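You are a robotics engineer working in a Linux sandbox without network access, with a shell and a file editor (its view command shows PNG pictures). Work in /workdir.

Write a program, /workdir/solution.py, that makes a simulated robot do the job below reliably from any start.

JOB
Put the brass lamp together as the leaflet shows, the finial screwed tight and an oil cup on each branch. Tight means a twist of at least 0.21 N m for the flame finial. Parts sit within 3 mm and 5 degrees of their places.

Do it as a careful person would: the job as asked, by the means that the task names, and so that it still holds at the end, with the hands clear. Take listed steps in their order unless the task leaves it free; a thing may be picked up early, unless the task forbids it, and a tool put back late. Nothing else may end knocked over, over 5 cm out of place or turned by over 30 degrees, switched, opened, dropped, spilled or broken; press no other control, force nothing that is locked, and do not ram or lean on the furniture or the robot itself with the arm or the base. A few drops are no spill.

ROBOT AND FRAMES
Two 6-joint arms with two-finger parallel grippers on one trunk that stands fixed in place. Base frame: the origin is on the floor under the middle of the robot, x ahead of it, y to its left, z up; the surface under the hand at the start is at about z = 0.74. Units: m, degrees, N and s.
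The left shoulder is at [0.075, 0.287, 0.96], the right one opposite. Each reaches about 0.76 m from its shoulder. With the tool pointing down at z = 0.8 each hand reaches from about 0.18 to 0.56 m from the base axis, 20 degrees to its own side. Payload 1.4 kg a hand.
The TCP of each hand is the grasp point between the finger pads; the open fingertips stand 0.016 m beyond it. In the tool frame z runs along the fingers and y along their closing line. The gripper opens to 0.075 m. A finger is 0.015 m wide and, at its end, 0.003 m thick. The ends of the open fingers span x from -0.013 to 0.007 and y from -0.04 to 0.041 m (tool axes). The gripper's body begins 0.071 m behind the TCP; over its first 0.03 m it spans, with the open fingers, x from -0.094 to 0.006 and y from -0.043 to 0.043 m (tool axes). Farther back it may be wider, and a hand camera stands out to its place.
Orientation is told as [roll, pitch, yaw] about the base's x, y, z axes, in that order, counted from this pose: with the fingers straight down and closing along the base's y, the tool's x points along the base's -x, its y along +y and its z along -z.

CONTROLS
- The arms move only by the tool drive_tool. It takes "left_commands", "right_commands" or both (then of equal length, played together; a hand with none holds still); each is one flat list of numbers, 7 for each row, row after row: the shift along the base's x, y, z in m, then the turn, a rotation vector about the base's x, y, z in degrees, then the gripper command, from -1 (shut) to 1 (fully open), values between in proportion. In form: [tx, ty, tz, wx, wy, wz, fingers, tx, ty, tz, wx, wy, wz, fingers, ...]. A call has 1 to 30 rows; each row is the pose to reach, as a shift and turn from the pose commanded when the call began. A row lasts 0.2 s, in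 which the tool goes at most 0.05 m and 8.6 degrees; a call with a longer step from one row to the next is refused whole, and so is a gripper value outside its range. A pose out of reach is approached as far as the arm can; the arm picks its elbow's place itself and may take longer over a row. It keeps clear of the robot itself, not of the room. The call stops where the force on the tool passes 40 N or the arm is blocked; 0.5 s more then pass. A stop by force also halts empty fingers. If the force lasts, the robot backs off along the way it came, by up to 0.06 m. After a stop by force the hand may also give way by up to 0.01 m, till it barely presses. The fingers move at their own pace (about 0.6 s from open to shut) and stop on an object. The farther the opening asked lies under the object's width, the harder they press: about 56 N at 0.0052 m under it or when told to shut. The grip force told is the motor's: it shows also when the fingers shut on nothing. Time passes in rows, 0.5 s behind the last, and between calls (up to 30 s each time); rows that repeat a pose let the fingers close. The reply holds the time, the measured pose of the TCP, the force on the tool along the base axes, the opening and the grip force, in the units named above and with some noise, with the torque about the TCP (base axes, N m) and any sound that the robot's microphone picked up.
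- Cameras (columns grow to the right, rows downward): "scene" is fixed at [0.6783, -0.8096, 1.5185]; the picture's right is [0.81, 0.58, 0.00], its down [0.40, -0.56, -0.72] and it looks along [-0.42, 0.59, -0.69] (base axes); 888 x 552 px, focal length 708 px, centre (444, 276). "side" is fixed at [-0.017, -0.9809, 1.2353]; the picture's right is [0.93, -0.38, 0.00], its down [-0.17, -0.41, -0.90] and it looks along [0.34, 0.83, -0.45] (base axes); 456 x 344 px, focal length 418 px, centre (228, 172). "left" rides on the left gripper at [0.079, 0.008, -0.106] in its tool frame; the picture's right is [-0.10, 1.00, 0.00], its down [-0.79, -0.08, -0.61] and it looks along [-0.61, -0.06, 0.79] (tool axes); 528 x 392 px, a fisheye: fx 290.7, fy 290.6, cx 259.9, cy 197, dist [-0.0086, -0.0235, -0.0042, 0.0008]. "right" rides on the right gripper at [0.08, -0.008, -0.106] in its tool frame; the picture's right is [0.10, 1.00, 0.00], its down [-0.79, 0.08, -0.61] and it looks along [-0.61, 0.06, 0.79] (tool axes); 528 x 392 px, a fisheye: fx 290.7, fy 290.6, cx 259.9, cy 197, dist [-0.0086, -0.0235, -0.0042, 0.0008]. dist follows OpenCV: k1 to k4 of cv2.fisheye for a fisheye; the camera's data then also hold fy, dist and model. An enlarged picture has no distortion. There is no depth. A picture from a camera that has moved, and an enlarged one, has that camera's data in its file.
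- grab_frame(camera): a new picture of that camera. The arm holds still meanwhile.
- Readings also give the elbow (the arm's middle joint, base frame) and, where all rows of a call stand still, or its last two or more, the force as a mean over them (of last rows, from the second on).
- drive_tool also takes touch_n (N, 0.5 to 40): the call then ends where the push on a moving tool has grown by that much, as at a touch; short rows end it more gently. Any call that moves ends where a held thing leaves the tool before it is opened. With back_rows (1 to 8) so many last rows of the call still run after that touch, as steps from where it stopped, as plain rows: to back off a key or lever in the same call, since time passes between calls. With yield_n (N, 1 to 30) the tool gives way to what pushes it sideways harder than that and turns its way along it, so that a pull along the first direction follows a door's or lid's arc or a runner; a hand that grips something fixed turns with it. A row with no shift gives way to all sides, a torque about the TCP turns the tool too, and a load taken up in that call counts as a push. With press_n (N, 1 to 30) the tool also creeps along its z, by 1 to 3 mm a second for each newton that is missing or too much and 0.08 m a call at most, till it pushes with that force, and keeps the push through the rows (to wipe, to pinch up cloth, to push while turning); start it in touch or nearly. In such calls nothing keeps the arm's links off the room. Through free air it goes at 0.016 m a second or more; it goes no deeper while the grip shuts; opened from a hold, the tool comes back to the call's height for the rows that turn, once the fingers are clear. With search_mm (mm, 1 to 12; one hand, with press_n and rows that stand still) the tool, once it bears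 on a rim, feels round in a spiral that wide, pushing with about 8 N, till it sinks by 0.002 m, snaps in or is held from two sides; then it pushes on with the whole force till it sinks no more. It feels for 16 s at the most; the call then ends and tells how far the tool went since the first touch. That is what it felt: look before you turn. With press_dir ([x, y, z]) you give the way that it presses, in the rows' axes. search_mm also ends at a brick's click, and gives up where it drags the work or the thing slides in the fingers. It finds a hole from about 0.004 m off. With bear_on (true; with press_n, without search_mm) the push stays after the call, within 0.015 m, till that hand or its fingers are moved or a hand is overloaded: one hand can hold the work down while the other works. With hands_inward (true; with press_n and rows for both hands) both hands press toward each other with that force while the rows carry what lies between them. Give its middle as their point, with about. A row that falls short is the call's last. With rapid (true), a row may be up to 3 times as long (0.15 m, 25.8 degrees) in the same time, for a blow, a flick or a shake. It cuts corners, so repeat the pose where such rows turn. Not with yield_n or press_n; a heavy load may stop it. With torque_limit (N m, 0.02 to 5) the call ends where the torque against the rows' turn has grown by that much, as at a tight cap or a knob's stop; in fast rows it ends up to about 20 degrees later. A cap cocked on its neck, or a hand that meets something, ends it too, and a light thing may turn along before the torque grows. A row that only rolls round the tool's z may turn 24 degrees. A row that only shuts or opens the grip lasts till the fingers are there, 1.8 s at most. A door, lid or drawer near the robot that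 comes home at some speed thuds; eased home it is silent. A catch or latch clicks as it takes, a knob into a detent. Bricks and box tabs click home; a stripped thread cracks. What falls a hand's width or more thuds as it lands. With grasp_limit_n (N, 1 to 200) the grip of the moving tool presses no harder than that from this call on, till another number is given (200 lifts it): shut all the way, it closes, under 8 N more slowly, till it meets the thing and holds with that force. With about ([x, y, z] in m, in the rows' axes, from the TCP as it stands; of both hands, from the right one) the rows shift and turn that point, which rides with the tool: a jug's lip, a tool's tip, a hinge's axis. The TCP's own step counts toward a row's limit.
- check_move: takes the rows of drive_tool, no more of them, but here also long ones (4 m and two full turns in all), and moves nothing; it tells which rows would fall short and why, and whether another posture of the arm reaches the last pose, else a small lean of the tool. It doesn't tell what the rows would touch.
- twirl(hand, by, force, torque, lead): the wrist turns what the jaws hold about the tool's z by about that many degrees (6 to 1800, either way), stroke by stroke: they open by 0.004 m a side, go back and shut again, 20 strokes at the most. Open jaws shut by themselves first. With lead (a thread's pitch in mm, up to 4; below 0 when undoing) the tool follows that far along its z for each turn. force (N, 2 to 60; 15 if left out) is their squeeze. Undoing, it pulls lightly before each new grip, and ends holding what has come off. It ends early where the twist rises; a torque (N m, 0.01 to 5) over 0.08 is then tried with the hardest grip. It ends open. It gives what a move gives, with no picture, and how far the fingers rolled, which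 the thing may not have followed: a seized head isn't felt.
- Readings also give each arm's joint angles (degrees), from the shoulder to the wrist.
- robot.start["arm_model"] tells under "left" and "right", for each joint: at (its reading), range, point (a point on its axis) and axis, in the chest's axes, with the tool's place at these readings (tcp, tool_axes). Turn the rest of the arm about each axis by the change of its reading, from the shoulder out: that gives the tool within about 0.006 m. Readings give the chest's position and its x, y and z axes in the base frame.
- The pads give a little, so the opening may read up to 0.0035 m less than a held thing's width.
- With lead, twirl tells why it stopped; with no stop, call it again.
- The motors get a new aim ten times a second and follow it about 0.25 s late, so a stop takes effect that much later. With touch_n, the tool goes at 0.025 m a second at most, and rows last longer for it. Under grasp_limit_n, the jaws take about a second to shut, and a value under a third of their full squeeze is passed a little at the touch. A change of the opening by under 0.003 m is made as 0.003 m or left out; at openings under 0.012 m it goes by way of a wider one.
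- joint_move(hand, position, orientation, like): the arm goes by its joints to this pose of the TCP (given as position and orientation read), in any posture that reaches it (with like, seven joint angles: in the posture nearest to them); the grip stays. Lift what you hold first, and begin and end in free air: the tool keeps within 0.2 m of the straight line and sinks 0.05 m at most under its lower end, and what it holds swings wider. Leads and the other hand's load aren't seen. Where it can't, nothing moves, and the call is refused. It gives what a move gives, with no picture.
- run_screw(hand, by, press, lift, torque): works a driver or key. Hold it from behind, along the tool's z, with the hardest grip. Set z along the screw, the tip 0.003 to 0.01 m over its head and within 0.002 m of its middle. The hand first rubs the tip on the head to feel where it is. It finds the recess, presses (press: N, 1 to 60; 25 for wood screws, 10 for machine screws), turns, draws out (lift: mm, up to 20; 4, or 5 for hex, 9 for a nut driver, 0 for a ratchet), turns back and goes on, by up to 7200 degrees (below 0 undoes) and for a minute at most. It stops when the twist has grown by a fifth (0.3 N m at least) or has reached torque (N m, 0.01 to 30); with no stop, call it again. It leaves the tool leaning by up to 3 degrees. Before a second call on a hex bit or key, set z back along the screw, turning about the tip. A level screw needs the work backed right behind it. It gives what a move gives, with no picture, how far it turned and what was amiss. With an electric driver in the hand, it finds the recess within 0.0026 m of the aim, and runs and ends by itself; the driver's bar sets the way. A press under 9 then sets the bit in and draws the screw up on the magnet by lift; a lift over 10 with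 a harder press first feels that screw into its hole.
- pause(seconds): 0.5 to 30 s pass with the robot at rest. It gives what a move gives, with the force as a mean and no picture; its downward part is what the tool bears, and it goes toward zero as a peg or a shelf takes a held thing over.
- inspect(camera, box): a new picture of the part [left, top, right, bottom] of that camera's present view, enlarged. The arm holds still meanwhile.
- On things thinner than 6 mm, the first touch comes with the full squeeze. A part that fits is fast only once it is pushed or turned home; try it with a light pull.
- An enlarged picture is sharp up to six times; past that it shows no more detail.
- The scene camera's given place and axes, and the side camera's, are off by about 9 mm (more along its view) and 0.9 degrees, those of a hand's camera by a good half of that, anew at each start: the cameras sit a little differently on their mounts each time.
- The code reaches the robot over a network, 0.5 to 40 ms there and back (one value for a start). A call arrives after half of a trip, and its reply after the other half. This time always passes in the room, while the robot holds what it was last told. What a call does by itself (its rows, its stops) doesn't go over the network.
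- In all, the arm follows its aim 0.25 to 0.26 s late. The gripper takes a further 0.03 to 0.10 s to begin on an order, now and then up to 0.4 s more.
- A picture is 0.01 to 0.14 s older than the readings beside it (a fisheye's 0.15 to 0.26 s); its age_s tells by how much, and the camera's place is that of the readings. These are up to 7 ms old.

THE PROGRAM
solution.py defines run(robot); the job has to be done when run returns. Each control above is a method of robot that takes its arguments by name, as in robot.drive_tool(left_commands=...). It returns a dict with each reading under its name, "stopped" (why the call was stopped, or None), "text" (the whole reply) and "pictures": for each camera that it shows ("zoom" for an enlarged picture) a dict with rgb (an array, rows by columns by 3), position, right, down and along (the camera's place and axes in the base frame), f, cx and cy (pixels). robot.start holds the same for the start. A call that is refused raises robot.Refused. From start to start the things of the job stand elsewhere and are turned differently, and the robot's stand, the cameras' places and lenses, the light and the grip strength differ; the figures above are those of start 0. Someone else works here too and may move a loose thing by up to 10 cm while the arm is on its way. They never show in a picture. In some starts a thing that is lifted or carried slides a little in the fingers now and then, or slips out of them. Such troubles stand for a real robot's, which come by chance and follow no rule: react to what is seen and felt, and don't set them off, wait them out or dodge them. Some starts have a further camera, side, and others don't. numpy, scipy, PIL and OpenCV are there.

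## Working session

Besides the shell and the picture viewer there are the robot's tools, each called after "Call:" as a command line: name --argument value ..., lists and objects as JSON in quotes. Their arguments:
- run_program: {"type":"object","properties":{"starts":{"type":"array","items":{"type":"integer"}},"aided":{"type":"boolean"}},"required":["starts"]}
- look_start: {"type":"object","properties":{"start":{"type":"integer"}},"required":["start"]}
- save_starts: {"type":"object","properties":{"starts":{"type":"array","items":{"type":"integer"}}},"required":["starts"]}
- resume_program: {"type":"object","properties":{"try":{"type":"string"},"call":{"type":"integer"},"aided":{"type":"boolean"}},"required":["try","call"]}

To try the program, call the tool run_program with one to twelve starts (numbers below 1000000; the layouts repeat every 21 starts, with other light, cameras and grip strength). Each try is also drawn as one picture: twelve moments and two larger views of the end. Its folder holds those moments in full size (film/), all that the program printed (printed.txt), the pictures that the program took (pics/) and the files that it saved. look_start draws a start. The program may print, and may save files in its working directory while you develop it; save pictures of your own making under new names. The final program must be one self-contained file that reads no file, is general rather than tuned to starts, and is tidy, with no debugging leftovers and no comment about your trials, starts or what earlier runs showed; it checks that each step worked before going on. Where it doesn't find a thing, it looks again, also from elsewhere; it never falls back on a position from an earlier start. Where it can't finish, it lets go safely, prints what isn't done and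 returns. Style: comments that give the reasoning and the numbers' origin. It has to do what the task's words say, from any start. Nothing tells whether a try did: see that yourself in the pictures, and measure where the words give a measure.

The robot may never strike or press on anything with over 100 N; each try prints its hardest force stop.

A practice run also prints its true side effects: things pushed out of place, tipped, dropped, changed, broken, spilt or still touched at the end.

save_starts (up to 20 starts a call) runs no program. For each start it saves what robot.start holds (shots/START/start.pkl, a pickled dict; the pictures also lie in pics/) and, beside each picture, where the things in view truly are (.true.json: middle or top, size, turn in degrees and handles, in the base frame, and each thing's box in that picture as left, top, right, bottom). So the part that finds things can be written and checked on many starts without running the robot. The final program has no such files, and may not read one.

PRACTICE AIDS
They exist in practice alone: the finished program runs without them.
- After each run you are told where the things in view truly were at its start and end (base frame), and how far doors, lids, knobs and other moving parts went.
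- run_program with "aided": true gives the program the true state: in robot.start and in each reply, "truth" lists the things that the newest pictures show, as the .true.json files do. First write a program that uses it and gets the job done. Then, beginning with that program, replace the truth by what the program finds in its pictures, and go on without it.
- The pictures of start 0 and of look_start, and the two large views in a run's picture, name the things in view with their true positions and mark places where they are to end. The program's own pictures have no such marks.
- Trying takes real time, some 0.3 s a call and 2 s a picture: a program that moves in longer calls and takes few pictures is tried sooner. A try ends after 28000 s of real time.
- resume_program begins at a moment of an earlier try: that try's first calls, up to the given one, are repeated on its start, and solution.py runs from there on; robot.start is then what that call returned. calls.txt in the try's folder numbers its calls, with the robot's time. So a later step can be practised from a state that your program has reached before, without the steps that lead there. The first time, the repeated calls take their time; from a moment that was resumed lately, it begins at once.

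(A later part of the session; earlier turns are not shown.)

```bash
cd /workdir && python3 tools/build.py solution.py; python3 tools/build.py; python3 tools/names.py; python3 tools/unused.py v/built.py; wc -l solution.py; cat src/job.py; ls runs/040_start140 runs/041_start133
```

```text
2974 lines; longest 130
2974 lines; longest 130
never read: ['_', '__init__', 'paper']
bound {'pad'}
surcharge {'pad'}
dups []
long []
2973 solution.py
from turns import *
from finding import *


# --- The job -------------------------------------------------------------------------------------------------

YAWS = turn(UP, np.arange(0, 360, 15.0))
SOCKETS = pose(turn(UP, np.arange(0, 360, 90.0))) @ pose(p=[0.0185, 0, 0.018])
PIN = [0.06, 0, 0.0217]     # where a cup sits on its branch
TRIES = 12      # at one step, counting those that only make it possible


def seats_for(bench, kind):
    """The free places on the lamp for a part of this kind."""
    taken = bench.fitted(kind)
    if kind == 'branch':
        places = [T for T in SOCKETS if all(norm(T[:2, 3] - other.frame.local[:2, 3]) > 0.01 for other in taken)]
        return Seats(kind, bench.fitted('ring') * len(places), places)
    if kind == 'cup':
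        free = [branch for branch in bench.fitted('branch') if all(cup.frame.parent is not branch.frame for cup in taken)]
        return Seats(kind, [branch for branch in free for _ in YAWS], np.tile(pose(YAWS, PIN), (len(free), 1, 1)))
    return Seats(kind, bench.fitted('foot') * len(YAWS), pose(YAWS, [0, 0, LEVELS[kind]]))


def lamp_to_be(bench, kind):
    """Points of the lamp as it will stand when a part of this kind is due, its branches turned any way."""
    clouds = [np.zeros((0, 3))]
    for earlier in dict.fromkeys(ORDER[:ORDER.index(kind) + (kind in PEGS)]):
        places = pose(p=[0, 0, LEVELS.get(earlier, LEVELS['ring'])])
        if earlier in PEGS:
            places = places @ pose(YAWS) @ SOCKETS[0] @ pose(p=np.multiply(PIN, earlier == 'cup'))
        clouds.append(apply(bench.fitted('foot')[0].T @ places, SHAPE[earlier].skin()[::8]).reshape(-1, 3))
    return np.vstack(clouds)


@contextmanager
def supposing(bench, points=np.zeros((0, 3)), ring=0.0):
    """Plan as if these points were in the way, too, and the ring were turned by so many degrees."""
    frame = bench.fitted('ring')[0].frame if ring else bench.fitted('foot')[0].frame
    before = bench.clutter, frame.local
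    bench.clutter, frame.local = np.vstack([bench.clutter, points]), frame.local @ pose(turn(UP, ring))
    try:
        yield
    finally:
        bench.clutter, frame.local = before


def free_spots(bench, thing, count=10):
    """So many free places on the table near the arms, each with the thing turned and laid in all ways."""
    foot = bench.fitted('foot')[0].T[:3, 3]
    others = np.vstack([bench.clutter] + [t.skin() for t in bench.things if t is not thing])
    room = cKDTree(others[:, :2]).query(PLACES[:, :2])[0] - thing.shape.radius
    margin = -(PLACES[:, :2] @ bench.ground[:, :2].T + bench.ground[:, 2]).max(1) - thing.shape.radius / 2
    far = norm((PLACES[:, None] - np.array(list(SHOULDER.values())))[..., :2])
    cost = (np.exp(-room / 0.02) * 3 + 50 * (room < 0.012) + np.exp(-margin / 0.01) + np.exp((0.15 - norm(PLACES - foot)) / 0.02)
            + np.exp((far.min(1) - 0.52) / 0.04) + np.exp((0.27 - far.min(1)) / 0.03))
    chosen = []
    for k in range(count):
        handy = (far.max(1) - 0.58, far[:, 0] - 0.5, far[:, 1] - 0.5)[k % 3]     # for both arms, or for one
        chosen.append(PLACES[np.argmin(cost + np.minimum(np.exp(handy / 0.03), 4))])
        cost = cost + 9 * (norm(PLACES - chosen[-1]) < 0.06)
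    rests = RESTS[thing.kind][:PUT_WAYS.get(thing.kind, 1)]
    if thing.upset:
        rests = [(up, ON_EDGE[thing.kind]) for up in circle(1, 0, 5)]
    return np.vstack([laid(thing.kind, rest, YAWS[::2], place) for place in chosen for rest in rests])


def shift_part(bench, thing, seats, direct=np.inf):
    """Move a part on the table to where it is better to take for the seats; false if nothing is gained."""
    spots = free_spots(bench, thing, 4 if seats and direct < np.inf else 10)
    onward, upset = np.zeros(len(spots)), thing.upset
    if seats and not upset:
        alike = 12 if thing.kind in ROUND else 1
        onward = np.repeat([Way(bench, thing, seats, T, FAIR + 2, 120).cost for T in spots[::alike]], alike)
    way = Way(bench, thing, Spots(spots, 2 * onward, drop=0.002))
    log('RELAY', thing.kind, direct, onward.min(), way.cost, way.arm and (way.arm.side, onward[way.seat]))  # DEV
    if not way.arm or onward[way.seat] > direct - 0.8:
        return False
    take(bench, way.arm, thing, way.grip)
    put_down(bench, way.arm, spots, 2 * onward)
    thing.failures.pop()
    thing.lost |= upset     # from its edge it may roll or tip
    return True


def neighbours(bench, thing):
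    """The loose parts that may be in the hand's way at this one, the nearest first."""
    def apart(other):
        return norm(other.centre - thing.centre) - other.shape.radius

    return sorted((t for t in bench.things if t.kind in ORDER and not t.fitted and t is not thing and apart(t) < 0.13), key=apart)


def effort(bench, thing, ignore=()):
    return Way(bench, thing, Spots(thing.T[None], ignore=ignore)).cost


def ease(bench, thing):
    """Make a part easier to take: clear a neighbour away if that is what it needs, else rake it nearer."""
    others = neighbours(bench, thing)
    crowded = effort(bench, thing, others) < min(effort(bench, thing) - 0.5, FAIR + 1)
    stroke = () if crowded else best_rake(bench, thing)
    if stroke:
        return rake(bench, thing, *stroke)
    worst_first = sorted(others, key=lambda t: round(min(effort(bench, thing, [t]), 9)))
    if not any(shift_part(bench, other, None) for other in worst_first):
        raise Trouble(f'the {thing.kind} is out of reach')


def fetch(bench, thing):
    """Bring a part nearer if it would be hard to take once the lamp has grown."""
    for _ in range(8):
        try:
            find_all(bench)
            with supposing(bench, lamp_to_be(bench, thing.kind)):
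                cost = effort(bench, thing, neighbours(bench, thing))
            log('fetch', thing.kind, cost)  # DEV
            if cost < FAIR + 1:
                return
            DEV.save(bench)  # DEV
            if not shift_part(bench, thing, None):
                ease(bench, thing)
        except (Trouble, ValueError, IndexError) as trouble:    # an odd picture or pose can upset the geometry, too
            log('TROUBLE', trouble, '' if isinstance(trouble, Trouble) else __import__('traceback').format_exc())  # DEV
            recover(bench)


def ring_turns(bench):
    """Turns of the ring to think of, the smallest first. It is led by a branch, so it needs one."""
    return sorted(range(-160, 181, 20), key=abs) if 0 < len(bench.fitted('branch')) < 4 else [0]


def advance(bench, kind):
    """Take one step toward fitting a part of this kind: fit it, or make that possible."""
    seats, best = seats_for(bench, kind), (np.inf, None, None, 0)
    for degrees in ring_turns(bench):
        toll = 0.5 * bool(degrees) + abs(degrees) / 250
        with supposing(bench, ring=degrees):
            for thing in bench.loose(kind):
                way = Way(bench, thing, seats, limit=best[0] - toll)
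                best = (way.cost + toll, thing, way, degrees) if way.arm else best
        if best[0] < toll + 1.6:
            break
    thing, way, degrees = best[1:]
    log('PLAN', kind, best[0], way and (way.arm.side, way.grip, way.seat), degrees)  # DEV
    if way is None or way.cost > FAIR:
        anywhere = seats
        if len(ring_turns(bench)) > 1:
            anywhere = Seats(kind, bench.fitted('ring') * 12, pose(YAWS[::2]) @ SOCKETS[0], ignore=bench.fitted(kind))
        for other in sorted(bench.loose(kind), key=lambda t: t is not thing):
            if shift_part(bench, other, anywhere, way.cost if way else np.inf):
                return
    if way is None:
        return ease(bench, min(bench.loose(kind), key=lambda t: effort(bench, t, neighbours(bench, t))))
    if degrees:
        return turn_ring(bench, degrees)
    take(bench, way.arm, thing, way.grip)
    try:
        fitting = Fitting(bench, way.arm, seats)
    except Trouble:     # it sits in the fingers otherwise than planned
        return put_down(bench, way.arm, free_spots(bench, thing))
    fitting.run()


def aim_branches(bench):
    """Turn the ring so that all four pins are in reach, as it will not turn once the finial is tight."""
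    grips, costs = Grips.of('cup'), []
    plain = np.flatnonzero((grips.cost < 0.3) & (grips.T[:, 2, 2] < -0.65) & (grips.T[:, 2, 0] < 0.3))
    turns = range(-45, 45, 10)
    for degrees in (0, *turns):
        with supposing(bench, lamp_top(bench), degrees):
            spaces, worst = [Space(bench, arm, other=False) for arm in bench.arms], 0
            for branch in bench.fitted('branch'):
                seats, cost = Seats('cup', [branch] * 6, pose(YAWS[:6], PIN)), 9
                T, pads = seats.poses @ grips.T[plain, None], grips.pad[plain]
                for space in spaces:
                    cost = cheapest(seats.bound(space.arm, T, pads[:, None]),
                                    lambda i, j: seats.surcharge(space, T[i, j], pads[i], 0.047), cost)[0]
                worst = max(worst, cost)
        costs.append(worst + 0.4 * bool(degrees))
        if costs[0] < 0.8:
            break
    log('AIM', np.array(costs))  # DEV
    bench.aimed = True
    turn_ring(bench, (0, *turns)[np.argmin(costs)])


def lamp_top(bench):
    foot = bench.fitted('foot')[0].T
    return np.vstack([apply(foot @ pose(p=[0, 0, LEVELS[kind]]), SHAPE[kind].skin()) for kind in ('bowl', 'bead', 'finial')])


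def recover(bench):
    """After a mishap: put down what is held, note what has slipped, and get the hands into the open."""
    for arm in sorted(bench.arms, key=lambda arm: arm.held is None):
        for attempt in range(3):
            with suppress(Trouble):
                arm.relax()
                if arm.holds() and lift_off(bench, arm):
                    put_down(bench, arm, free_spots(bench, arm.held))
                stuck = arm.holds()
                if arm.held:
                    abandon(arm)
                if stuck or attempt or Space(bench, arm).clearance(arm.q, arm.width) < 0.01:
                    let_go(bench, arm, 0.004)
                park(bench, arm)
                break


def follow_lamp(bench):
    """After a mishap, make sure of where the lamp stands: it is loose, and may have been pushed or turned."""
    foot, = bench.fitted('foot')
    for arm in bench.arms:
        arm.mistrust(0.003)
    foot.frame.loosen(resting(0.004, 0))
    for camera in ('scene', *SIDES):
        if camera in SIDES:
            face(bench, bench.arms[SIDES.index(camera)], foot.centre, whole(foot))
        if sight_lamp(bench, camera):
            break
    for ring in bench.fitted('ring'):
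        ring.frame.loosen(resting(0, 5))
        compare(bench, whole(ring, *bench.fitted('branch')), [camera])


def check_lamp(bench):
    """Look the finished lamp over, with the hands clear. A cup that has come off is put on again."""
    for arm in bench.arms:
        park(bench, arm)
    for cup in bench.fitted('cup'):
        for thing in (cup, cup.fitting.holder):
            thing.frame.loosen(doubt(0.0007, 1.5))
        cup.lost = not witnessed(bench, cup, cup.fitting.holder)
        if cup.lost or not cup.fitting.seated():
            cup.fitted = False
            cup.frame.put(cup.T, doubt(0.002, 2))
            raise Trouble('a cup is not on its seat')
    for arm in bench.arms:
        park(bench, arm)
    bench.checked = True


def steps_left(bench):
    """What is still to do, in the leaflet's order: the name of each step, and how to get on with it."""
    steps = []
    for n, kind in enumerate(ORDER):
        if kind == 'bowl' and not bench.aimed:
            steps.append(('turning the branches into reach', aim_branches))
        if len(bench.fitted(kind)) <= ORDER[:n].count(kind):
            steps.append((f'fitting a {kind}', partial(advance, kind=kind)))
        if kind == 'finial' and not bench.tight:
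            steps.append(('tightening the finial', lambda bench: Spanner(bench).run()))
    return steps + [('looking the lamp over', check_lamp)] * (not bench.checked)


def assemble(bench):
    """Work through the steps, putting things right after each mishap, as long as there is headway."""
    for thing in bench.things:
        if bench.fitted('dish'): break  # DEV
        if thing.kind in ORDER:
            fetch(bench, thing)
    tries = Counter()
    while steps_left(bench):
        left, (name, _) = len(steps_left(bench)), steps_left(bench)[0]
        tries[left] += 1
        if tries[left] > TRIES:
            return
        try:
            DEV.save(bench)  # DEV
            if tries[left] > 1:
                follow_lamp(bench)
            watch_lamp(bench)
            review(bench, Chart(bench, bench.snap('scene')))
            find_all(bench)
            steps_left(bench)[0][1](bench)
        except (Trouble, ValueError, IndexError) as trouble:    # an odd picture or pose can upset the geometry, too
            log('TROUBLE', trouble, '' if isinstance(trouble, Trouble) else __import__('traceback').format_exc())  # DEV
            print(f'Mishap in {name}: {trouble}.')
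            tries[left] += TRIES // 3 * isinstance(trouble, Missing)
            recover(bench)
runs/040_start140:
calls.txt
film
film.png
now_left.png
now_right.png
now_scene.png
now_side.png
pics
printed.txt
solution.py
zoom_scene.png
zoom_side.png

runs/041_start133:
calls.txt
film
film.png
now_left.png
now_right.png
now_scene.png
now_side.png
pics
printed.txt
solution.py
zoom_scene.png
zoom_side.png
```

```bash
cd /workdir && sed -n 1,290p src/moves.py
```

```text
from plan import *


# --- Looking -------------------------------------------------------------------------------------------------

def park(bench, arm):
    if norm(difference(arm.T, arm.home)[:3]) > 0.03:
        travel(bench, arm, arm.home)


def glance(bench, camera, thing, need=0.6):
    """Measure a thing in an enlarged picture: true if it is there, false if not, None if it is out of sight."""
    reach = 3 * np.sqrt(np.trace(bench.belief.spread(thing.frame, bench.cameras[camera], thing.centre)[:3, :3]))
    return bench.measure(bench.snap(camera, thing.centre, thing.shape.radius + 0.008 + reach), thing, need=need)


def face(bench, arm, at, subjects, worker=None, poses=()):
    """Put the hand where its camera sees the subjects (things, with the shapes to look for) round a point.

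    Beside a working arm it looks across that arm's own view, as things will be at the first of the poses
    which that arm is to take, and keeps clear of all of them."""
    azimuth, dip, distance = (a.ravel() for a in np.meshgrid(np.arange(-180, 180, 12), (5, 20, 35, 50, 65),
                                                             (0.22, 0.27, 0.33, 0.42)))
    # The point is put 14 degrees off the fingers' direction: well above the fingertips in the picture.
    R, sight = tilted(azimuth, 76 - dip), tilted(azimuth, 90 - dip)[..., 2]
    T = pose(R, at - sight * distance[:, None] - R @ arm.camera.local[:3, 3])
    bound, space = strain(arm, T) + 5 * distance + np.abs(dip - 28) / 60, Space(bench, arm)
    if worker:
        centres, radii = worker.balls(worker.reach(np.array([worker.T, *poses]))[0])
        space.other = np.vstack(centres), np.tile(radii, len(centres))
        now, worker.T = worker.T, poses[0]
        bound += 2 * (unit(sight * [1, 1, 0]) @ unit((at - worker.camera.T[:3, 3]) * [1, 1, 0])) ** 2
    targets = [(shape, thing.T, None, bench.screen(arm.camera, thing, arms=[worker] * bool(worker))) for thing, shape in subjects]
    if worker:
        worker.T = now

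    def surcharge(batch):
        cost = np.where(space.clearance(arm.reach(T[batch])[0], arm.width) > 0.022, 0, np.inf)
        for k in np.flatnonzero(cost == 0):
            for target in targets:
                trace = Trace(arm.lens, T[batch[k]] @ arm.camera.local, *target)
                cost[k] += 2.5 * (1 - trace.draw() * trace.share) ** 2
        return cost

    for _ in range(3):
        place = cheapest(bound, surcharge)[1]
        if place is None:
            break
        log('face', arm.side, azimuth[place], dip[place], distance[place])  # DEV
        try:
            return travel(bench, arm, T[place])
        except Trouble:
            bound += 3 * (norm(T[:, :3, 3] - T[place][:3, 3]) < 0.08)


def whole(*things):
    return [(thing, thing.shape) for thing in things]


def compare(bench, subjects, cameras):
    """Measure things in the same pictures, where the errors of cameras and arms cancel.

    Gives, for each camera and thing, whether it was found (1), missed (-1) or out of sight (0)."""
    middles = np.array([apply(thing.T, shape.centre) for thing, shape in subjects])
    at = middles.mean(0)
    radius = max(norm(middle - at) + shape.radius for middle, (_, shape) in zip(middles, subjects))
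    found = []
    for camera in cameras:
        view = bench.snap(camera, at, radius + 0.003)
        found.append([{True: 1, False: -1, None: 0}[bench.measure(view, *subject)] for subject in subjects])
    return np.array(found)


def sight_lamp(bench, camera):
    """Whether a camera finds the lamp: where it should be, or else up to 0.1 m off, since it stands loose."""
    foot, = bench.fitted('foot')
    marks = [foot, *bench.fitted('bowl'), *bench.fitted('dish')]
    found = [glance(bench, camera, thing) for thing in marks]
    if False in found and True not in found:
        before = bench.belief.cov.copy()
        foot.frame.loosen(resting(0.035, 0))
        found = [glance(bench, camera, thing, 0.7) for thing in marks]
        log('LAMP MOVED', camera, found, foot.T[:3, 3] * 100)  # DEV
        if True not in found:
            bench.belief.cov = before
    return True in found


def watch_lamp(bench):
    """Make sure that nobody has moved the lamp: its thin rod alone could be mistaken for something behind it."""
    foot, = bench.fitted('foot')
    before = foot.T
    if glance(bench, 'scene', foot) is False:
        sight_lamp(bench, 'scene')
    if norm((foot.T - before)[:3, 3]) > 0.012:
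        raise Trouble('the lamp has been moved')


# --- Taking a part and putting it down -----------------------------------------------------------------------

SLIDING = doubt(0.0005, 1)      # how far a part commonly creeps in the fingers on its way


def close_on(arm, thing, G, pad):
    """Shut the fingers on a thing, which they centre between them."""
    arm.grip(0.0, 200)
    off = apply(inv(arm.T), apply(thing.T @ G, pad))[1]
    thing.frame.put(shifted(thing.T, -off * arm.T[:3, 1]), doubt(0, 0), arm)
    arm.held, arm.pad, arm.span = thing, pad, max(arm.width, 0.001)
    arm.slipped(doubt([0.0015, 0.0008, 0.0015], [2.5, 4, 2.5], arm.T[:3, :3]))


def lift_off(bench, arm):
    """Raise the held part straight up till it is clear of the rod or of any peg. False if it does not come.

    Each step aims 0.012 m over where the hand is, so it pulls with about 6 N: too little to lift the lamp."""
    thing, foot = arm.held, bench.fitted('foot')[0].T
    place = apply(inv(foot), thing.T[:3, 3])
    clear = arm.T[2, 3] + (ROD - place[2] if thing.kind in LEVELS and norm(place[:2]) < 0.015 else -1)
    goal, stalls = max(clear + 0.009, arm.T[2, 3] + (0.017 if thing.kind in PEGS else 0.007)), 0
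    with suppress(Trouble):     # the arm may get no higher
        while stalls < 2 and arm.T[2, 3] < goal:
            before, up = arm.T[2, 3], shifted(arm.T, 0.012 * UP)
            arm.follow([*shifted(up, circle(0.002, 0, 8)[:8 * stalls]), up], 0.006, free=False)
            stalls = stalls + 1 if arm.T[2, 3] < before + 0.005 else 0
            log('   lift', (arm.T[2, 3] - before) * 1000, (goal - arm.T[2, 3]) * 1000, arm.force)  # DEV
    return stalls < 2 and arm.T[2, 3] > clear


def abandon(arm):
    """Count the hand as empty. What it held has to be found anew."""
    arm.held.frame.put(arm.held.T, doubt(0.01, 10))
    arm.held.lost, arm.held = True, None


def take(bench, arm, thing, k):
    """Take the thing off the table with its grip number k, and measure how it sits in the fingers."""
    grips = Grips.of(thing.kind)
    G, width, pad = grips.T[k], grips.width[k], grips.pad[k]
    thing.failures.append((arm, G))
    on_lamp = thing.centre[2] > TABLE + 0.04
    thing.origin = thing.origin if on_lamp else thing.T
    park(bench, bench.other(arm))
    arm.grip(grips.opening[k])
    travel(bench, arm, standoff(thing.T @ G, 0.05))
    for by, within in ((0.012, 0.003), (0.0, 0.001)):
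        thing.frame.loosen(resting(0.0005, 0 if thing.kind in ROUND else 0.5))
        if not glance(bench, arm.side, thing):
            thing.lost, thing.refuted = True, thing.T
            raise Trouble(f'the {thing.kind} is not where it was')
        arm.settle(standoff(thing.T @ G, by), within)
    log('before close', difference(arm.T, thing.T @ G) * 1000)  # DEV
    if norm(difference(arm.T, thing.T @ G)[:3]) > 0.005:
        raise Trouble(f'the fingers do not get round the {thing.kind}')
    DEV.width = width  # DEV
    close_on(arm, thing, G, pad)
    log('closed', arm.width * 1000, width * 1000)  # DEV
    if not 0.45 * width - 0.002 < arm.width < width + 0.006:
        abandon(arm)
        let_go(bench, arm)
        raise Trouble(f'the fingers missed the {thing.kind}')
    if on_lamp and not lift_off(bench, arm):
        abandon(arm)
        let_go(bench, arm)
        raise Trouble(f'the {thing.kind} is stuck on the lamp')
    thing.fitting, raised = None, shifted(arm.T, 0.012 * UP)
    arm.follow([raised, standoff(raised, 0.04)], 0.01)
    if not glance(bench, arm.side, thing):
        raise Trouble(f'the {thing.kind} is not in the fingers as it should be')
    log('in hand', arm.width * 1000, difference(thing.frame.local, inv(G)) * [1e3, 1e3, 1e3, 57, 57, 57])  # DEV


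def let_go(bench, arm, spare=SPARES[0]):
    """Open the fingers as far as there is room, and draw them away."""
    space = Space(bench, arm)
    widths = opened(arm.width, np.linspace(spare, 0.003, 4))
    gap = space.clearance(np.tile(arm.q, (4, 1)), widths, floor=0.005)
    arm.held = None
    arm.relax()
    arm.grip(widths[np.argmax(np.minimum(gap, 0.002))])
    withdraw(bench, arm)


def put_down(bench, arm, poses, extra=0.0):
    """Set the held thing down in the best of the poses; if it is held too badly for those, where it came from."""
    thing, extra = arm.held, np.append(extra + np.zeros(len(poses)), np.max(extra) + 3)
    poses = np.vstack([poses, thing.origin[None]])
    try:
        spot = poses[best_seat(bench, arm, Spots(poses, extra, drop=0.007))]
    except Trouble:     # the hand would meet the table first, so the part has to fall a little way
        spot = poses[best_seat(bench, arm, Spots(poses, extra, drop=0.04))]
    centres, radii = hand_balls(spot @ inv(thing.frame.local), opened(arm.width))
    raised = shifted(spot, max(TABLE - 0.004 - (centres[:, 2] - radii).min(), 0) * UP)
    log('put down', thing.kind, spot[:3, 3] * 100, heading(spot[:3, 0]), spot[2, :3])  # DEV
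    park(bench, bench.other(arm))
    travel(bench, arm, standoff(raised @ inv(thing.frame.local), 0.045))
    arm.slipped(SLIDING)
    glance(bench, arm.side, thing)
    arm.follow([shifted(raised, 0.012 * UP) @ inv(thing.frame.local)])
    # The table is felt: the arm's height is known to a millimetre or two only.
    with suppress(Trouble):
        for height in (0.004, -0.001, -0.006, -0.01):
            arm.follow([shifted(raised, height * UP) @ inv(thing.frame.local)], 0.003, free=False)
            log('   down', height * 1000, difference(thing.T, raised) * 1000, arm.force)  # DEV
            if thing.T[2, 3] - raised[2, 3] > height + 0.0045:
                break
    cov = resting(0.003, 0 if thing.kind in ROUND else 4) + TEETER * (thing.kind in LYING)
    thing.frame.put(shifted(spot, (thing.T - spot)[:3, 3] * [1, 1, 0]), cov)
    thing.fitting = None
    let_go(bench, arm)
    thing.lost = not glance(bench, arm.side, thing)


def relief(thing, spread):
    """A function that gives the height of a part's top at places, or the most within so many cells of them."""
    skin, cell = thing.skin(), 0.0025
    corner = skin[:, :2].min(0) - 5 * cell
    i, j = np.rint((skin[:, :2] - corner) / cell).astype(int).T
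    heights = np.zeros((j.max() + 6, i.max() + 6))
    np.maximum.at(heights, (j, i), skin[:, 2])
    heights = cv2.dilate(heights, np.ones((2 * spread + 1,) * 2))
    return lambda places: sample(heights, (places[..., :2] - corner) / cell)


def rake_strokes(bench, thing, out, length):
    """The cost, the arm and the first pose of each arm's best stroke that draws a part against a direction."""
    grid = np.arange(-0.06, 0.06, 0.004)
    tips = np.array([(x, y, 0) for x in grid for y in grid]) + [*thing.centre[:2], TABLE + 0.004]
    tips = tips[cKDTree(thing.skin()[:, :2]).query(tips[:, :2])[0] < 0.035]
    wide, narrow, finger = relief(thing, 1), relief(thing, 0), FINGER_BALLS[FINGER_BALLS[:, 2] > -0.02]

    def rise(top, T):
        """How far the finger has to rise to lie on the part."""
        centres = apply(T, finger[:, :3] * [1, 0, 1])
        return np.maximum(top(centres) - centres[..., 2] + 2 * finger[:, 3], 0).max(-1)

    for arm in bench.arms:
        azimuth = heading(thing.centre - SHOULDER[arm.side])
        if angle(out, turn(UP, azimuth)[:, 0]) > 80:        # a finger that is pushed tip first digs into the table
            continue
        R = np.array([tilted(azimuth + aside, tilt) @ turn(UP, roll)
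                      for aside in (-15, 0, 15) for tilt in (35, 42, 48, 53, 57) for roll in (-90, -70, 70, 90)])
        T, space = pose(R, tips[:, None] - R @ [0, 0, 0.016]).reshape(-1, 4, 4), Space(bench, arm, [thing], other=False)
        T = T[np.isfinite(strain(arm, T))]
        # Best is a finger that comes down beside the part, has much of it to climb, and draws through its middle.
        start = rise(wide, T)
        hook = np.min([np.max([rise(narrow, shifted(T, side * np.cross(UP, out) - s * out)) for s in (0.008, 0.015, 0.022)], 0)
                       for side in (-0.003, 0.003)], 0) - start
        askew = np.abs((apply(T, [0, 0, 0.016]) - thing.centre) @ np.cross(UP, out))
        bound = (start / 0.005 + 4 * np.exp(-hook / 0.004) + askew / 0.025 + thing.failed(arm, inv(thing.T) @ T)
                 + sum(strain(arm, shifted(T, by)) for by in (0, 0.035 * UP, -length * out)) / 3)

        def surcharge(batch):
            way = 0.04 * UP, 0 * UP, -length / 2 * out, -length * out, 0.04 * UP - length * out
            q = arm.reach(np.array([shifted(T[batch], by) for by in way]))[0]
            return crowding(space.clearance(q, 0.0, floor=0.008).min(0), 0.003)

        cost, place = cheapest(bound, surcharge, 5, 400)
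        if place:
            log('      stroke', arm.side, cost, start[place] * 1000, hook[place] * 1000, out)  # DEV
            yield cost, arm, T[place]


def best_rake(bench, thing):
    """A stroke down a free lane, toward a place at which the part would be better to take; or None."""
    skin, others = thing.skin()[::10, :2], np.vstack([other.skin() for other in bench.things if other is not thing])
    others = cKDTree(others[others[:, 2] < TABLE + 0.03, :2])
    lengths, lanes, best = np.arange(0, 0.165, 0.01), [], (np.inf,)
    for out in circle(1, 0, 24):
        shifts = -np.outer(lengths, out)
        room = others.query(skin + shifts[:, None, :2])[0].min(1)
        far = np.min([norm((thing.centre + shifts - shoulder)[:, :2]) for shoulder in SHOULDER.values()], 0)
        free = np.flatnonzero((np.minimum.accumulate(room) > min(0.012, room[0] - 0.002)) & (far < far[0] - 0.015))
        toll = 8 * lengths + 10 * np.maximum(far - 0.6, 0)
        ends = [(Way(bench, thing, Spots(there[None]), there, 6, 200).cost / 3 + toll[k], lengths[k])
                for k in free[::-5] for there in [shifted(thing.T, shifts[k])]]
        lanes += [(*min(ends), out)] if ends else []
    for worth, length, out in sorted(lanes, key=lambda lane: lane[0]):
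        if worth + 0.8 < best[0]:
            for cost, arm, T in rake_strokes(bench, thing, out, min(length, 0.06) + 0.02):
                best = min(best, (worth + cost, arm, T, out, min(length, 0.06) + 0.02), key=lambda stroke: stroke[0])
    return best[1:]


def rake(bench, thing, arm, T, out, length):
    """Draw a part nearer that no grip can reach. With the camera turned to the side the hand can lie lower,
    and the tip of the shut fingers then gets 0.06 m farther than a pinch does."""
    log('RAKE', thing.kind, arm.side, T[:3, 3] * 100, T[2, :3], out, length * 1000)  # DEV
    hold = inv(thing.T) @ T
    thing.failures.append((arm, hold))
```

```bash
cd /workdir && sed -n 290,530p src/moves.py
```

```text
    thing.failures.append((arm, hold))
    park(bench, bench.other(arm))
    arm.grip(0.0)
    travel(bench, arm, shifted(T, 0.05 * UP - 0.02 * unit((T[:3, 3] - SHOULDER[arm.side]) * [1, 1, 0])))
    thing.lost = True
    if glance(bench, arm.side, thing):
        T = shifted(T, (thing.T @ hold - T)[:3, 3] * [1, 1, 0])
        arm.follow([shifted(T, 0.035 * UP)])
        arm.follow([shifted(T, -0.003 * UP)], 0.005, free=False)
        log('   raking', difference(arm.T, T) * 1000, arm.force)  # DEV
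        arm.follow([shifted(T, -0.003 * UP - length * out)], 0.005, free=False)
        log('   raked', difference(arm.T, T) * 1000, arm.force)  # DEV
        arm.follow([shifted(arm.T, 0.04 * UP)], 0.008, free=False)
        thing.frame.put(shifted(thing.T, (0.02 - length) * out), resting(0.015, 30))


# --- Fitting a part ------------------------------------------------------------------------------------------

class Fitting:
    """A held part on its way down to its seat."""

    def __init__(self, bench, arm, seats):
        j = best_seat(bench, arm, seats)
        self.bench, self.arm, self.thing, self.seats = bench, arm, arm.held, seats
        self.holder, self.place, self.depth = seats.holders[j], seats.places[j], seats.depth
        self.kind, self.aside = self.thing.kind, np.zeros(3)
        self.threads = self.kind in STACK[:-1]      # whether it goes down the rod
        self.below = self.holder if self.kind in PEGS else bench.fitted(STACK[STACK.index(self.kind) - 1])[0]
        self.subjects = [*whole(self.thing), (self.holder, self.holder.shape if self.kind in PEGS else SHAPE['tip'])]
        if self.kind == 'finial':   # little of the rod shows over the bead
            self.subjects.insert(0, *whole(self.below))
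        self.cameras = [arm.side, bench.other(arm).side]
        self.thing.fitting = self

    def hand(self, height):
        """The tool's pose with the part so high above its seat."""
        return shifted(self.holder.T @ shifted(self.place, height * UP) @ inv(self.thing.frame.local), self.aside)

    def off(self):
        return difference(self.thing.T, self.holder.T @ self.place)

    def look(self):
        """Measure the part against its seat. If no camera finds both, the hands may not be where they seem."""
        bench, mine = self.bench, np.array([thing is self.thing for thing, _ in self.subjects])
        for again in (False, True):
            found = compare(bench, self.subjects, self.cameras)
            if min(found[:, mine].min(), found[:, ~mine].max(1).min()) < 1:
                found = np.vstack([found, compare(bench, self.subjects, ['scene'])])
            part, seat = found[:, mine].max(1), found[:, ~mine].max(1)
            if np.minimum(part, seat).max() == 1 or again and found.min() == 0 and part.any() and seat.any():
                break
            if again:
                raise Trouble(f'the {self.kind} and its seat are not both to be seen')
            log('NO PAIR', found.ravel())  # DEV
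            for arm in bench.arms:
                arm.mistrust(0.03)
                arm.loosen(9 * PLAY)
        log('off', self.off() * [1e3, 1e3, 1e3, 57, 57, 57], 'sd', np.sqrt(np.diag(self.bench.belief.spread(self.thing.frame, self.holder.frame, self.thing.T[:3, 3]))) * [1e4, 1e4, 1e4, 570, 570, 570])  # DEV

    def approach(self):
        bench, arm, low = self.bench, self.arm, self.hand(self.depth * (self.kind == 'finial'))
        travel(bench, arm, self.hand(self.depth + 0.02))
        mouth = apply(self.holder.T @ self.place, [0, 0, self.depth * (self.kind != 'branch')])
        face(bench, bench.other(arm), mouth, self.subjects + whole(self.below) * self.threads, arm,
             [self.hand(self.depth + 0.003), swung(low, arm.pad, self.seats.swing(low, arm.pad))])
        watch_lamp(bench)
        self.take_bearings(SLIDING)

    def take_bearings(self, sliding):
        """The rod looks much the same at any height, so the cameras first find the part that is on it."""
        self.arm.slipped(sliding)
        if self.threads:
            compare(self.bench, whole(self.below), self.cameras)
        self.look()

    def line_up(self):
        """Hold the part 3 mm over the mouth, till fresh pictures show it there; false if it stays well off.

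        Each move of the arm scatters by about 0.6 mm, so it is no use asking for much less."""
        arm, self.aside = self.arm, np.zeros(3)
        for _ in range(4):
            above = self.off()[2] - self.depth
            if norm(self.off()[:2]) > max(above, 0.003):    # on the straight way it might catch on its seat's side
                log('   over the top', self.off() * 1000)  # DEV
                arm.follow([shifted(arm.T, max(0.014 - above, 0) * UP), self.hand(self.depth + 0.014)], free=False)
            arm.settle(self.hand(self.depth + 0.003), 0.001)
            arm.slipped(SLIDING / 9)
            self.look()
            if norm(self.off()[:2]) < 0.0012 and self.off()[2] < self.depth + 0.005:
                break
        return norm(self.off()[:2]) < 0.003

    def sink(self, height, stir=0.0):
        """Aim the part at a height above its seat, rubbing it round a circle of radius stir on the way."""
        round_trip = shifted(self.hand(height), circle(stir, 0, 10)[[*range(10), 0]]) if stir else []
        self.arm.follow([*round_trip, self.hand(height)], 0.01 if stir else 0.002, free=False)
        log('   sink', height * 1000, stir * 1000, self.off() * [1e3, 1e3, 1e3, 57, 57, 57], self.arm.force)  # DEV

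    def work_down(self, height, stirs=(0.002, 0.0035, 0.0035)):
        """Take the part down to that height, feeling for the way where it catches; false if it stays caught.

        It is never aimed more than 7 mm under where it is, so the soft arm presses with 3 or 4 N at most."""
        left = list(stirs)
        while self.off()[2] > height + 0.0015:
            before = self.off()[2]
            aim = max(before - 0.007, height - 0.003)
            self.sink(aim)
            while self.off()[2] > max(before - 0.003, height + 0.0015):
                if not left:
                    return False
                self.sink(aim, left.pop(0))
        return True

    def enter(self):
        """Get the part well on its way: on the rod, past the step where the thread ends, 14 mm down. The
        finial drops 3.5 mm before it meets the thread, and there it stands by itself."""
        way_in = {'branch': 0.008, 'cup': 0.006, 'finial': 0.003}.get(self.kind, 0.02)
        for _ in range(4):
            if self.line_up() and self.work_down(max(self.depth - way_in, 0.001)):
                if self.threads:
                    return
                self.arm.slipped(SLIDING)       # on so short a way, the part may only have given in the fingers
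                self.look()
                if self.off()[2] < self.depth - way_in / 2 and norm(self.off()[:2]) < 0.002 + 0.001 * (self.kind in PEGS):
                    return
                log('NOT IN', self.kind, self.off() * 1000)  # DEV
            if not lift_off(self.bench, self.arm):      # what is held fast has found its way in after all
                return
            for arm in self.bench.arms:
                arm.loosen(4 * PLAY)
            self.take_bearings(9 * SLIDING)
        raise Trouble(f'the {self.kind} does not go on')

    def lower(self):
        """Let a part down the rod as far as the hand can go. Before the rod's tip meets the palm, the hand
        swings down round its pinch, in a grip so light that the part stays upright."""
        arm, space = self.arm, Space(self.bench, self.arm)
        swing, done = self.seats.swing(self.hand(0), arm.pad), 0.0

        def go(height, degrees):
            T = swung(self.hand(height), arm.pad, degrees)
            q, room = arm.reach(T)
            if room < 1 or space.clearance(q, arm.width) < 0.001:
                return False
            arm.follow([T], 0.008, free=False)
            error = difference(arm.T, T)
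            log('   lowered', height * 1000, degrees, error * 1000, arm.force)  # DEV
            self.aside += 0.6 * error[:3] * [1, 1, 0]   # where the rod pushes the hand, it gives way
            return error[2] < 0.007 and norm(error[3:]) < 0.05

        for height in np.linspace(self.off()[2], -0.001, int(self.off()[2] / 0.018) + 2)[1:]:
            if swing > 3 and not done and self.seats.swing(self.hand(height - 0.005), arm.pad) > 0 and self.kind != 'ring':
                arm.grip(0.0, 14)
                done = swing
            if not go(height, done):
                break

    def press(self):
        """Push a branch or a cup home."""
        self.work_down(0.001)
        for beyond in (0.006, 0.014):
            self.sink(-beyond, 0.0015)
            if self.off()[2] < 0.0005:
                break

    def suppose(self, height=0.0, yaw=0.0, more=0.0):
        """Take the part to be at rest so high over its seat. The finial stands on top of its thread."""
        height += (self.depth - 0.0035) * (self.kind == 'finial')
        rest, cov = self.seats.rest(self.holder, shifted(self.place, height * UP) @ pose(turn(UP, yaw)))
        self.thing.frame.put(rest, cov + more, self.holder.frame)

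    def confirm(self, thorough=False):
        """Look for the part on its seat, then hanging over it. It ends up fitted, to be taken anew, or lost.

        Brass before brass is full of edges, so among many guesses one may fit by chance in a single picture."""
        thing, wide = self.thing, doubt([0.002, 0.002, 0.005], 8)
        guesses = [(0, 0, 0), (0, 0, wide)]
        if thorough:
            period = SYMMETRY.get(self.kind, 180 * (self.kind == 'finial'))
            guesses += [(0, yaw, wide) for yaw in np.arange(24, period - 10, 24)]
            guesses += [(-0.005 if self.kind == 'finial' else self.depth - 0.014 * self.threads, 0, wide)]
        for guess in guesses:
            self.suppose(*guess)
            thing.lost = False      # so that it hides what is behind it
            thing.lost = not witnessed(self.bench, thing, self.below, 1 + thorough)
            if not thing.lost:
                thing.fitted = self.seated()
                break
        if not thing.fitted:
            thing.frame.put(thing.T, doubt(0.002, 2))
        elif self.threads:      # it rests on the part below, which tells its place better than pictures do
            T = self.holder.T @ pose(turn(UP, heading(thing.frame.local[:3, 0])), self.place[:3, 3])
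            self.bench.belief.learn(thing.frame, self.holder.frame, T, np.linalg.inv(doubt(0.0003, [0.3, 0.3, 99])), np.zeros(6))

    def seated(self):
        """Whether the part is within the 3 mm and 5 degrees of the task. The finial has its thread still to go.

        Some error of sight is allowed for: sideways a part that is down has no play to speak of, and on the
        rod it either slides home or hangs at the end of the thread, 10 mm or more too high."""
        local = self.thing.frame.local
        room = [0.0045, 0.0045, 0.011 if self.kind == 'finial' else 0.0055 if self.threads else 0.0027]
        log('seated', self.kind, (local[:3, 3] - self.place[:3, 3]) * 1000, angle(local[:3, 2], UP))  # DEV
        return norm((local[:3, 3] - self.place[:3, 3]) / room) < 1 and angle(local[:3, 2], UP) < 5.5

    def release(self):
        """Let go, and see whether the part sits on its seat."""
        self.suppose()
        self.thing.lost = True
        let_go(self.bench, self.arm)
        self.confirm()
        if not self.thing.fitted:
            raise Trouble(f'the {self.kind} is not on its seat')

    def run(self):
        try:
            self.approach()
            self.enter()
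        except Trouble:
            log('ENTERING FAILED', self.arm.holds(), self.off() * 1000)  # DEV
            astray = norm(self.off()[:2]) > 0.015 or self.off()[2] > self.depth + 0.01
            if astray or self.arm.holds() and lift_off(self.bench, self.arm):
                raise
        # From here on, a part that leaves the fingers is guided to its seat.
        with suppress(Trouble):
            if self.arm.holds() and self.kind != 'finial':
                self.press() if self.kind in PEGS else self.lower()
        self.release()


def witnessed(bench, thing, below, votes=1):
    """Whether so many more pictures show a part on the lamp than miss it there. In doubt, the hands look closely."""
    found, near = compare(bench, whole(below, thing), bench.cameras)[:, 1], bench.nearest(thing)
    for arm, doubtful in ((near, range(-3, 2)), (bench.other(near), range(votes))):
        if found.sum() in doubtful:
            face(bench, arm, thing.centre, whole(thing))
            found = np.r_[found, compare(bench, whole(below, thing), [arm.side])[:, 1]]
    log('witnessed', thing.kind, found)  # DEV
    return found.sum() >= votes
```

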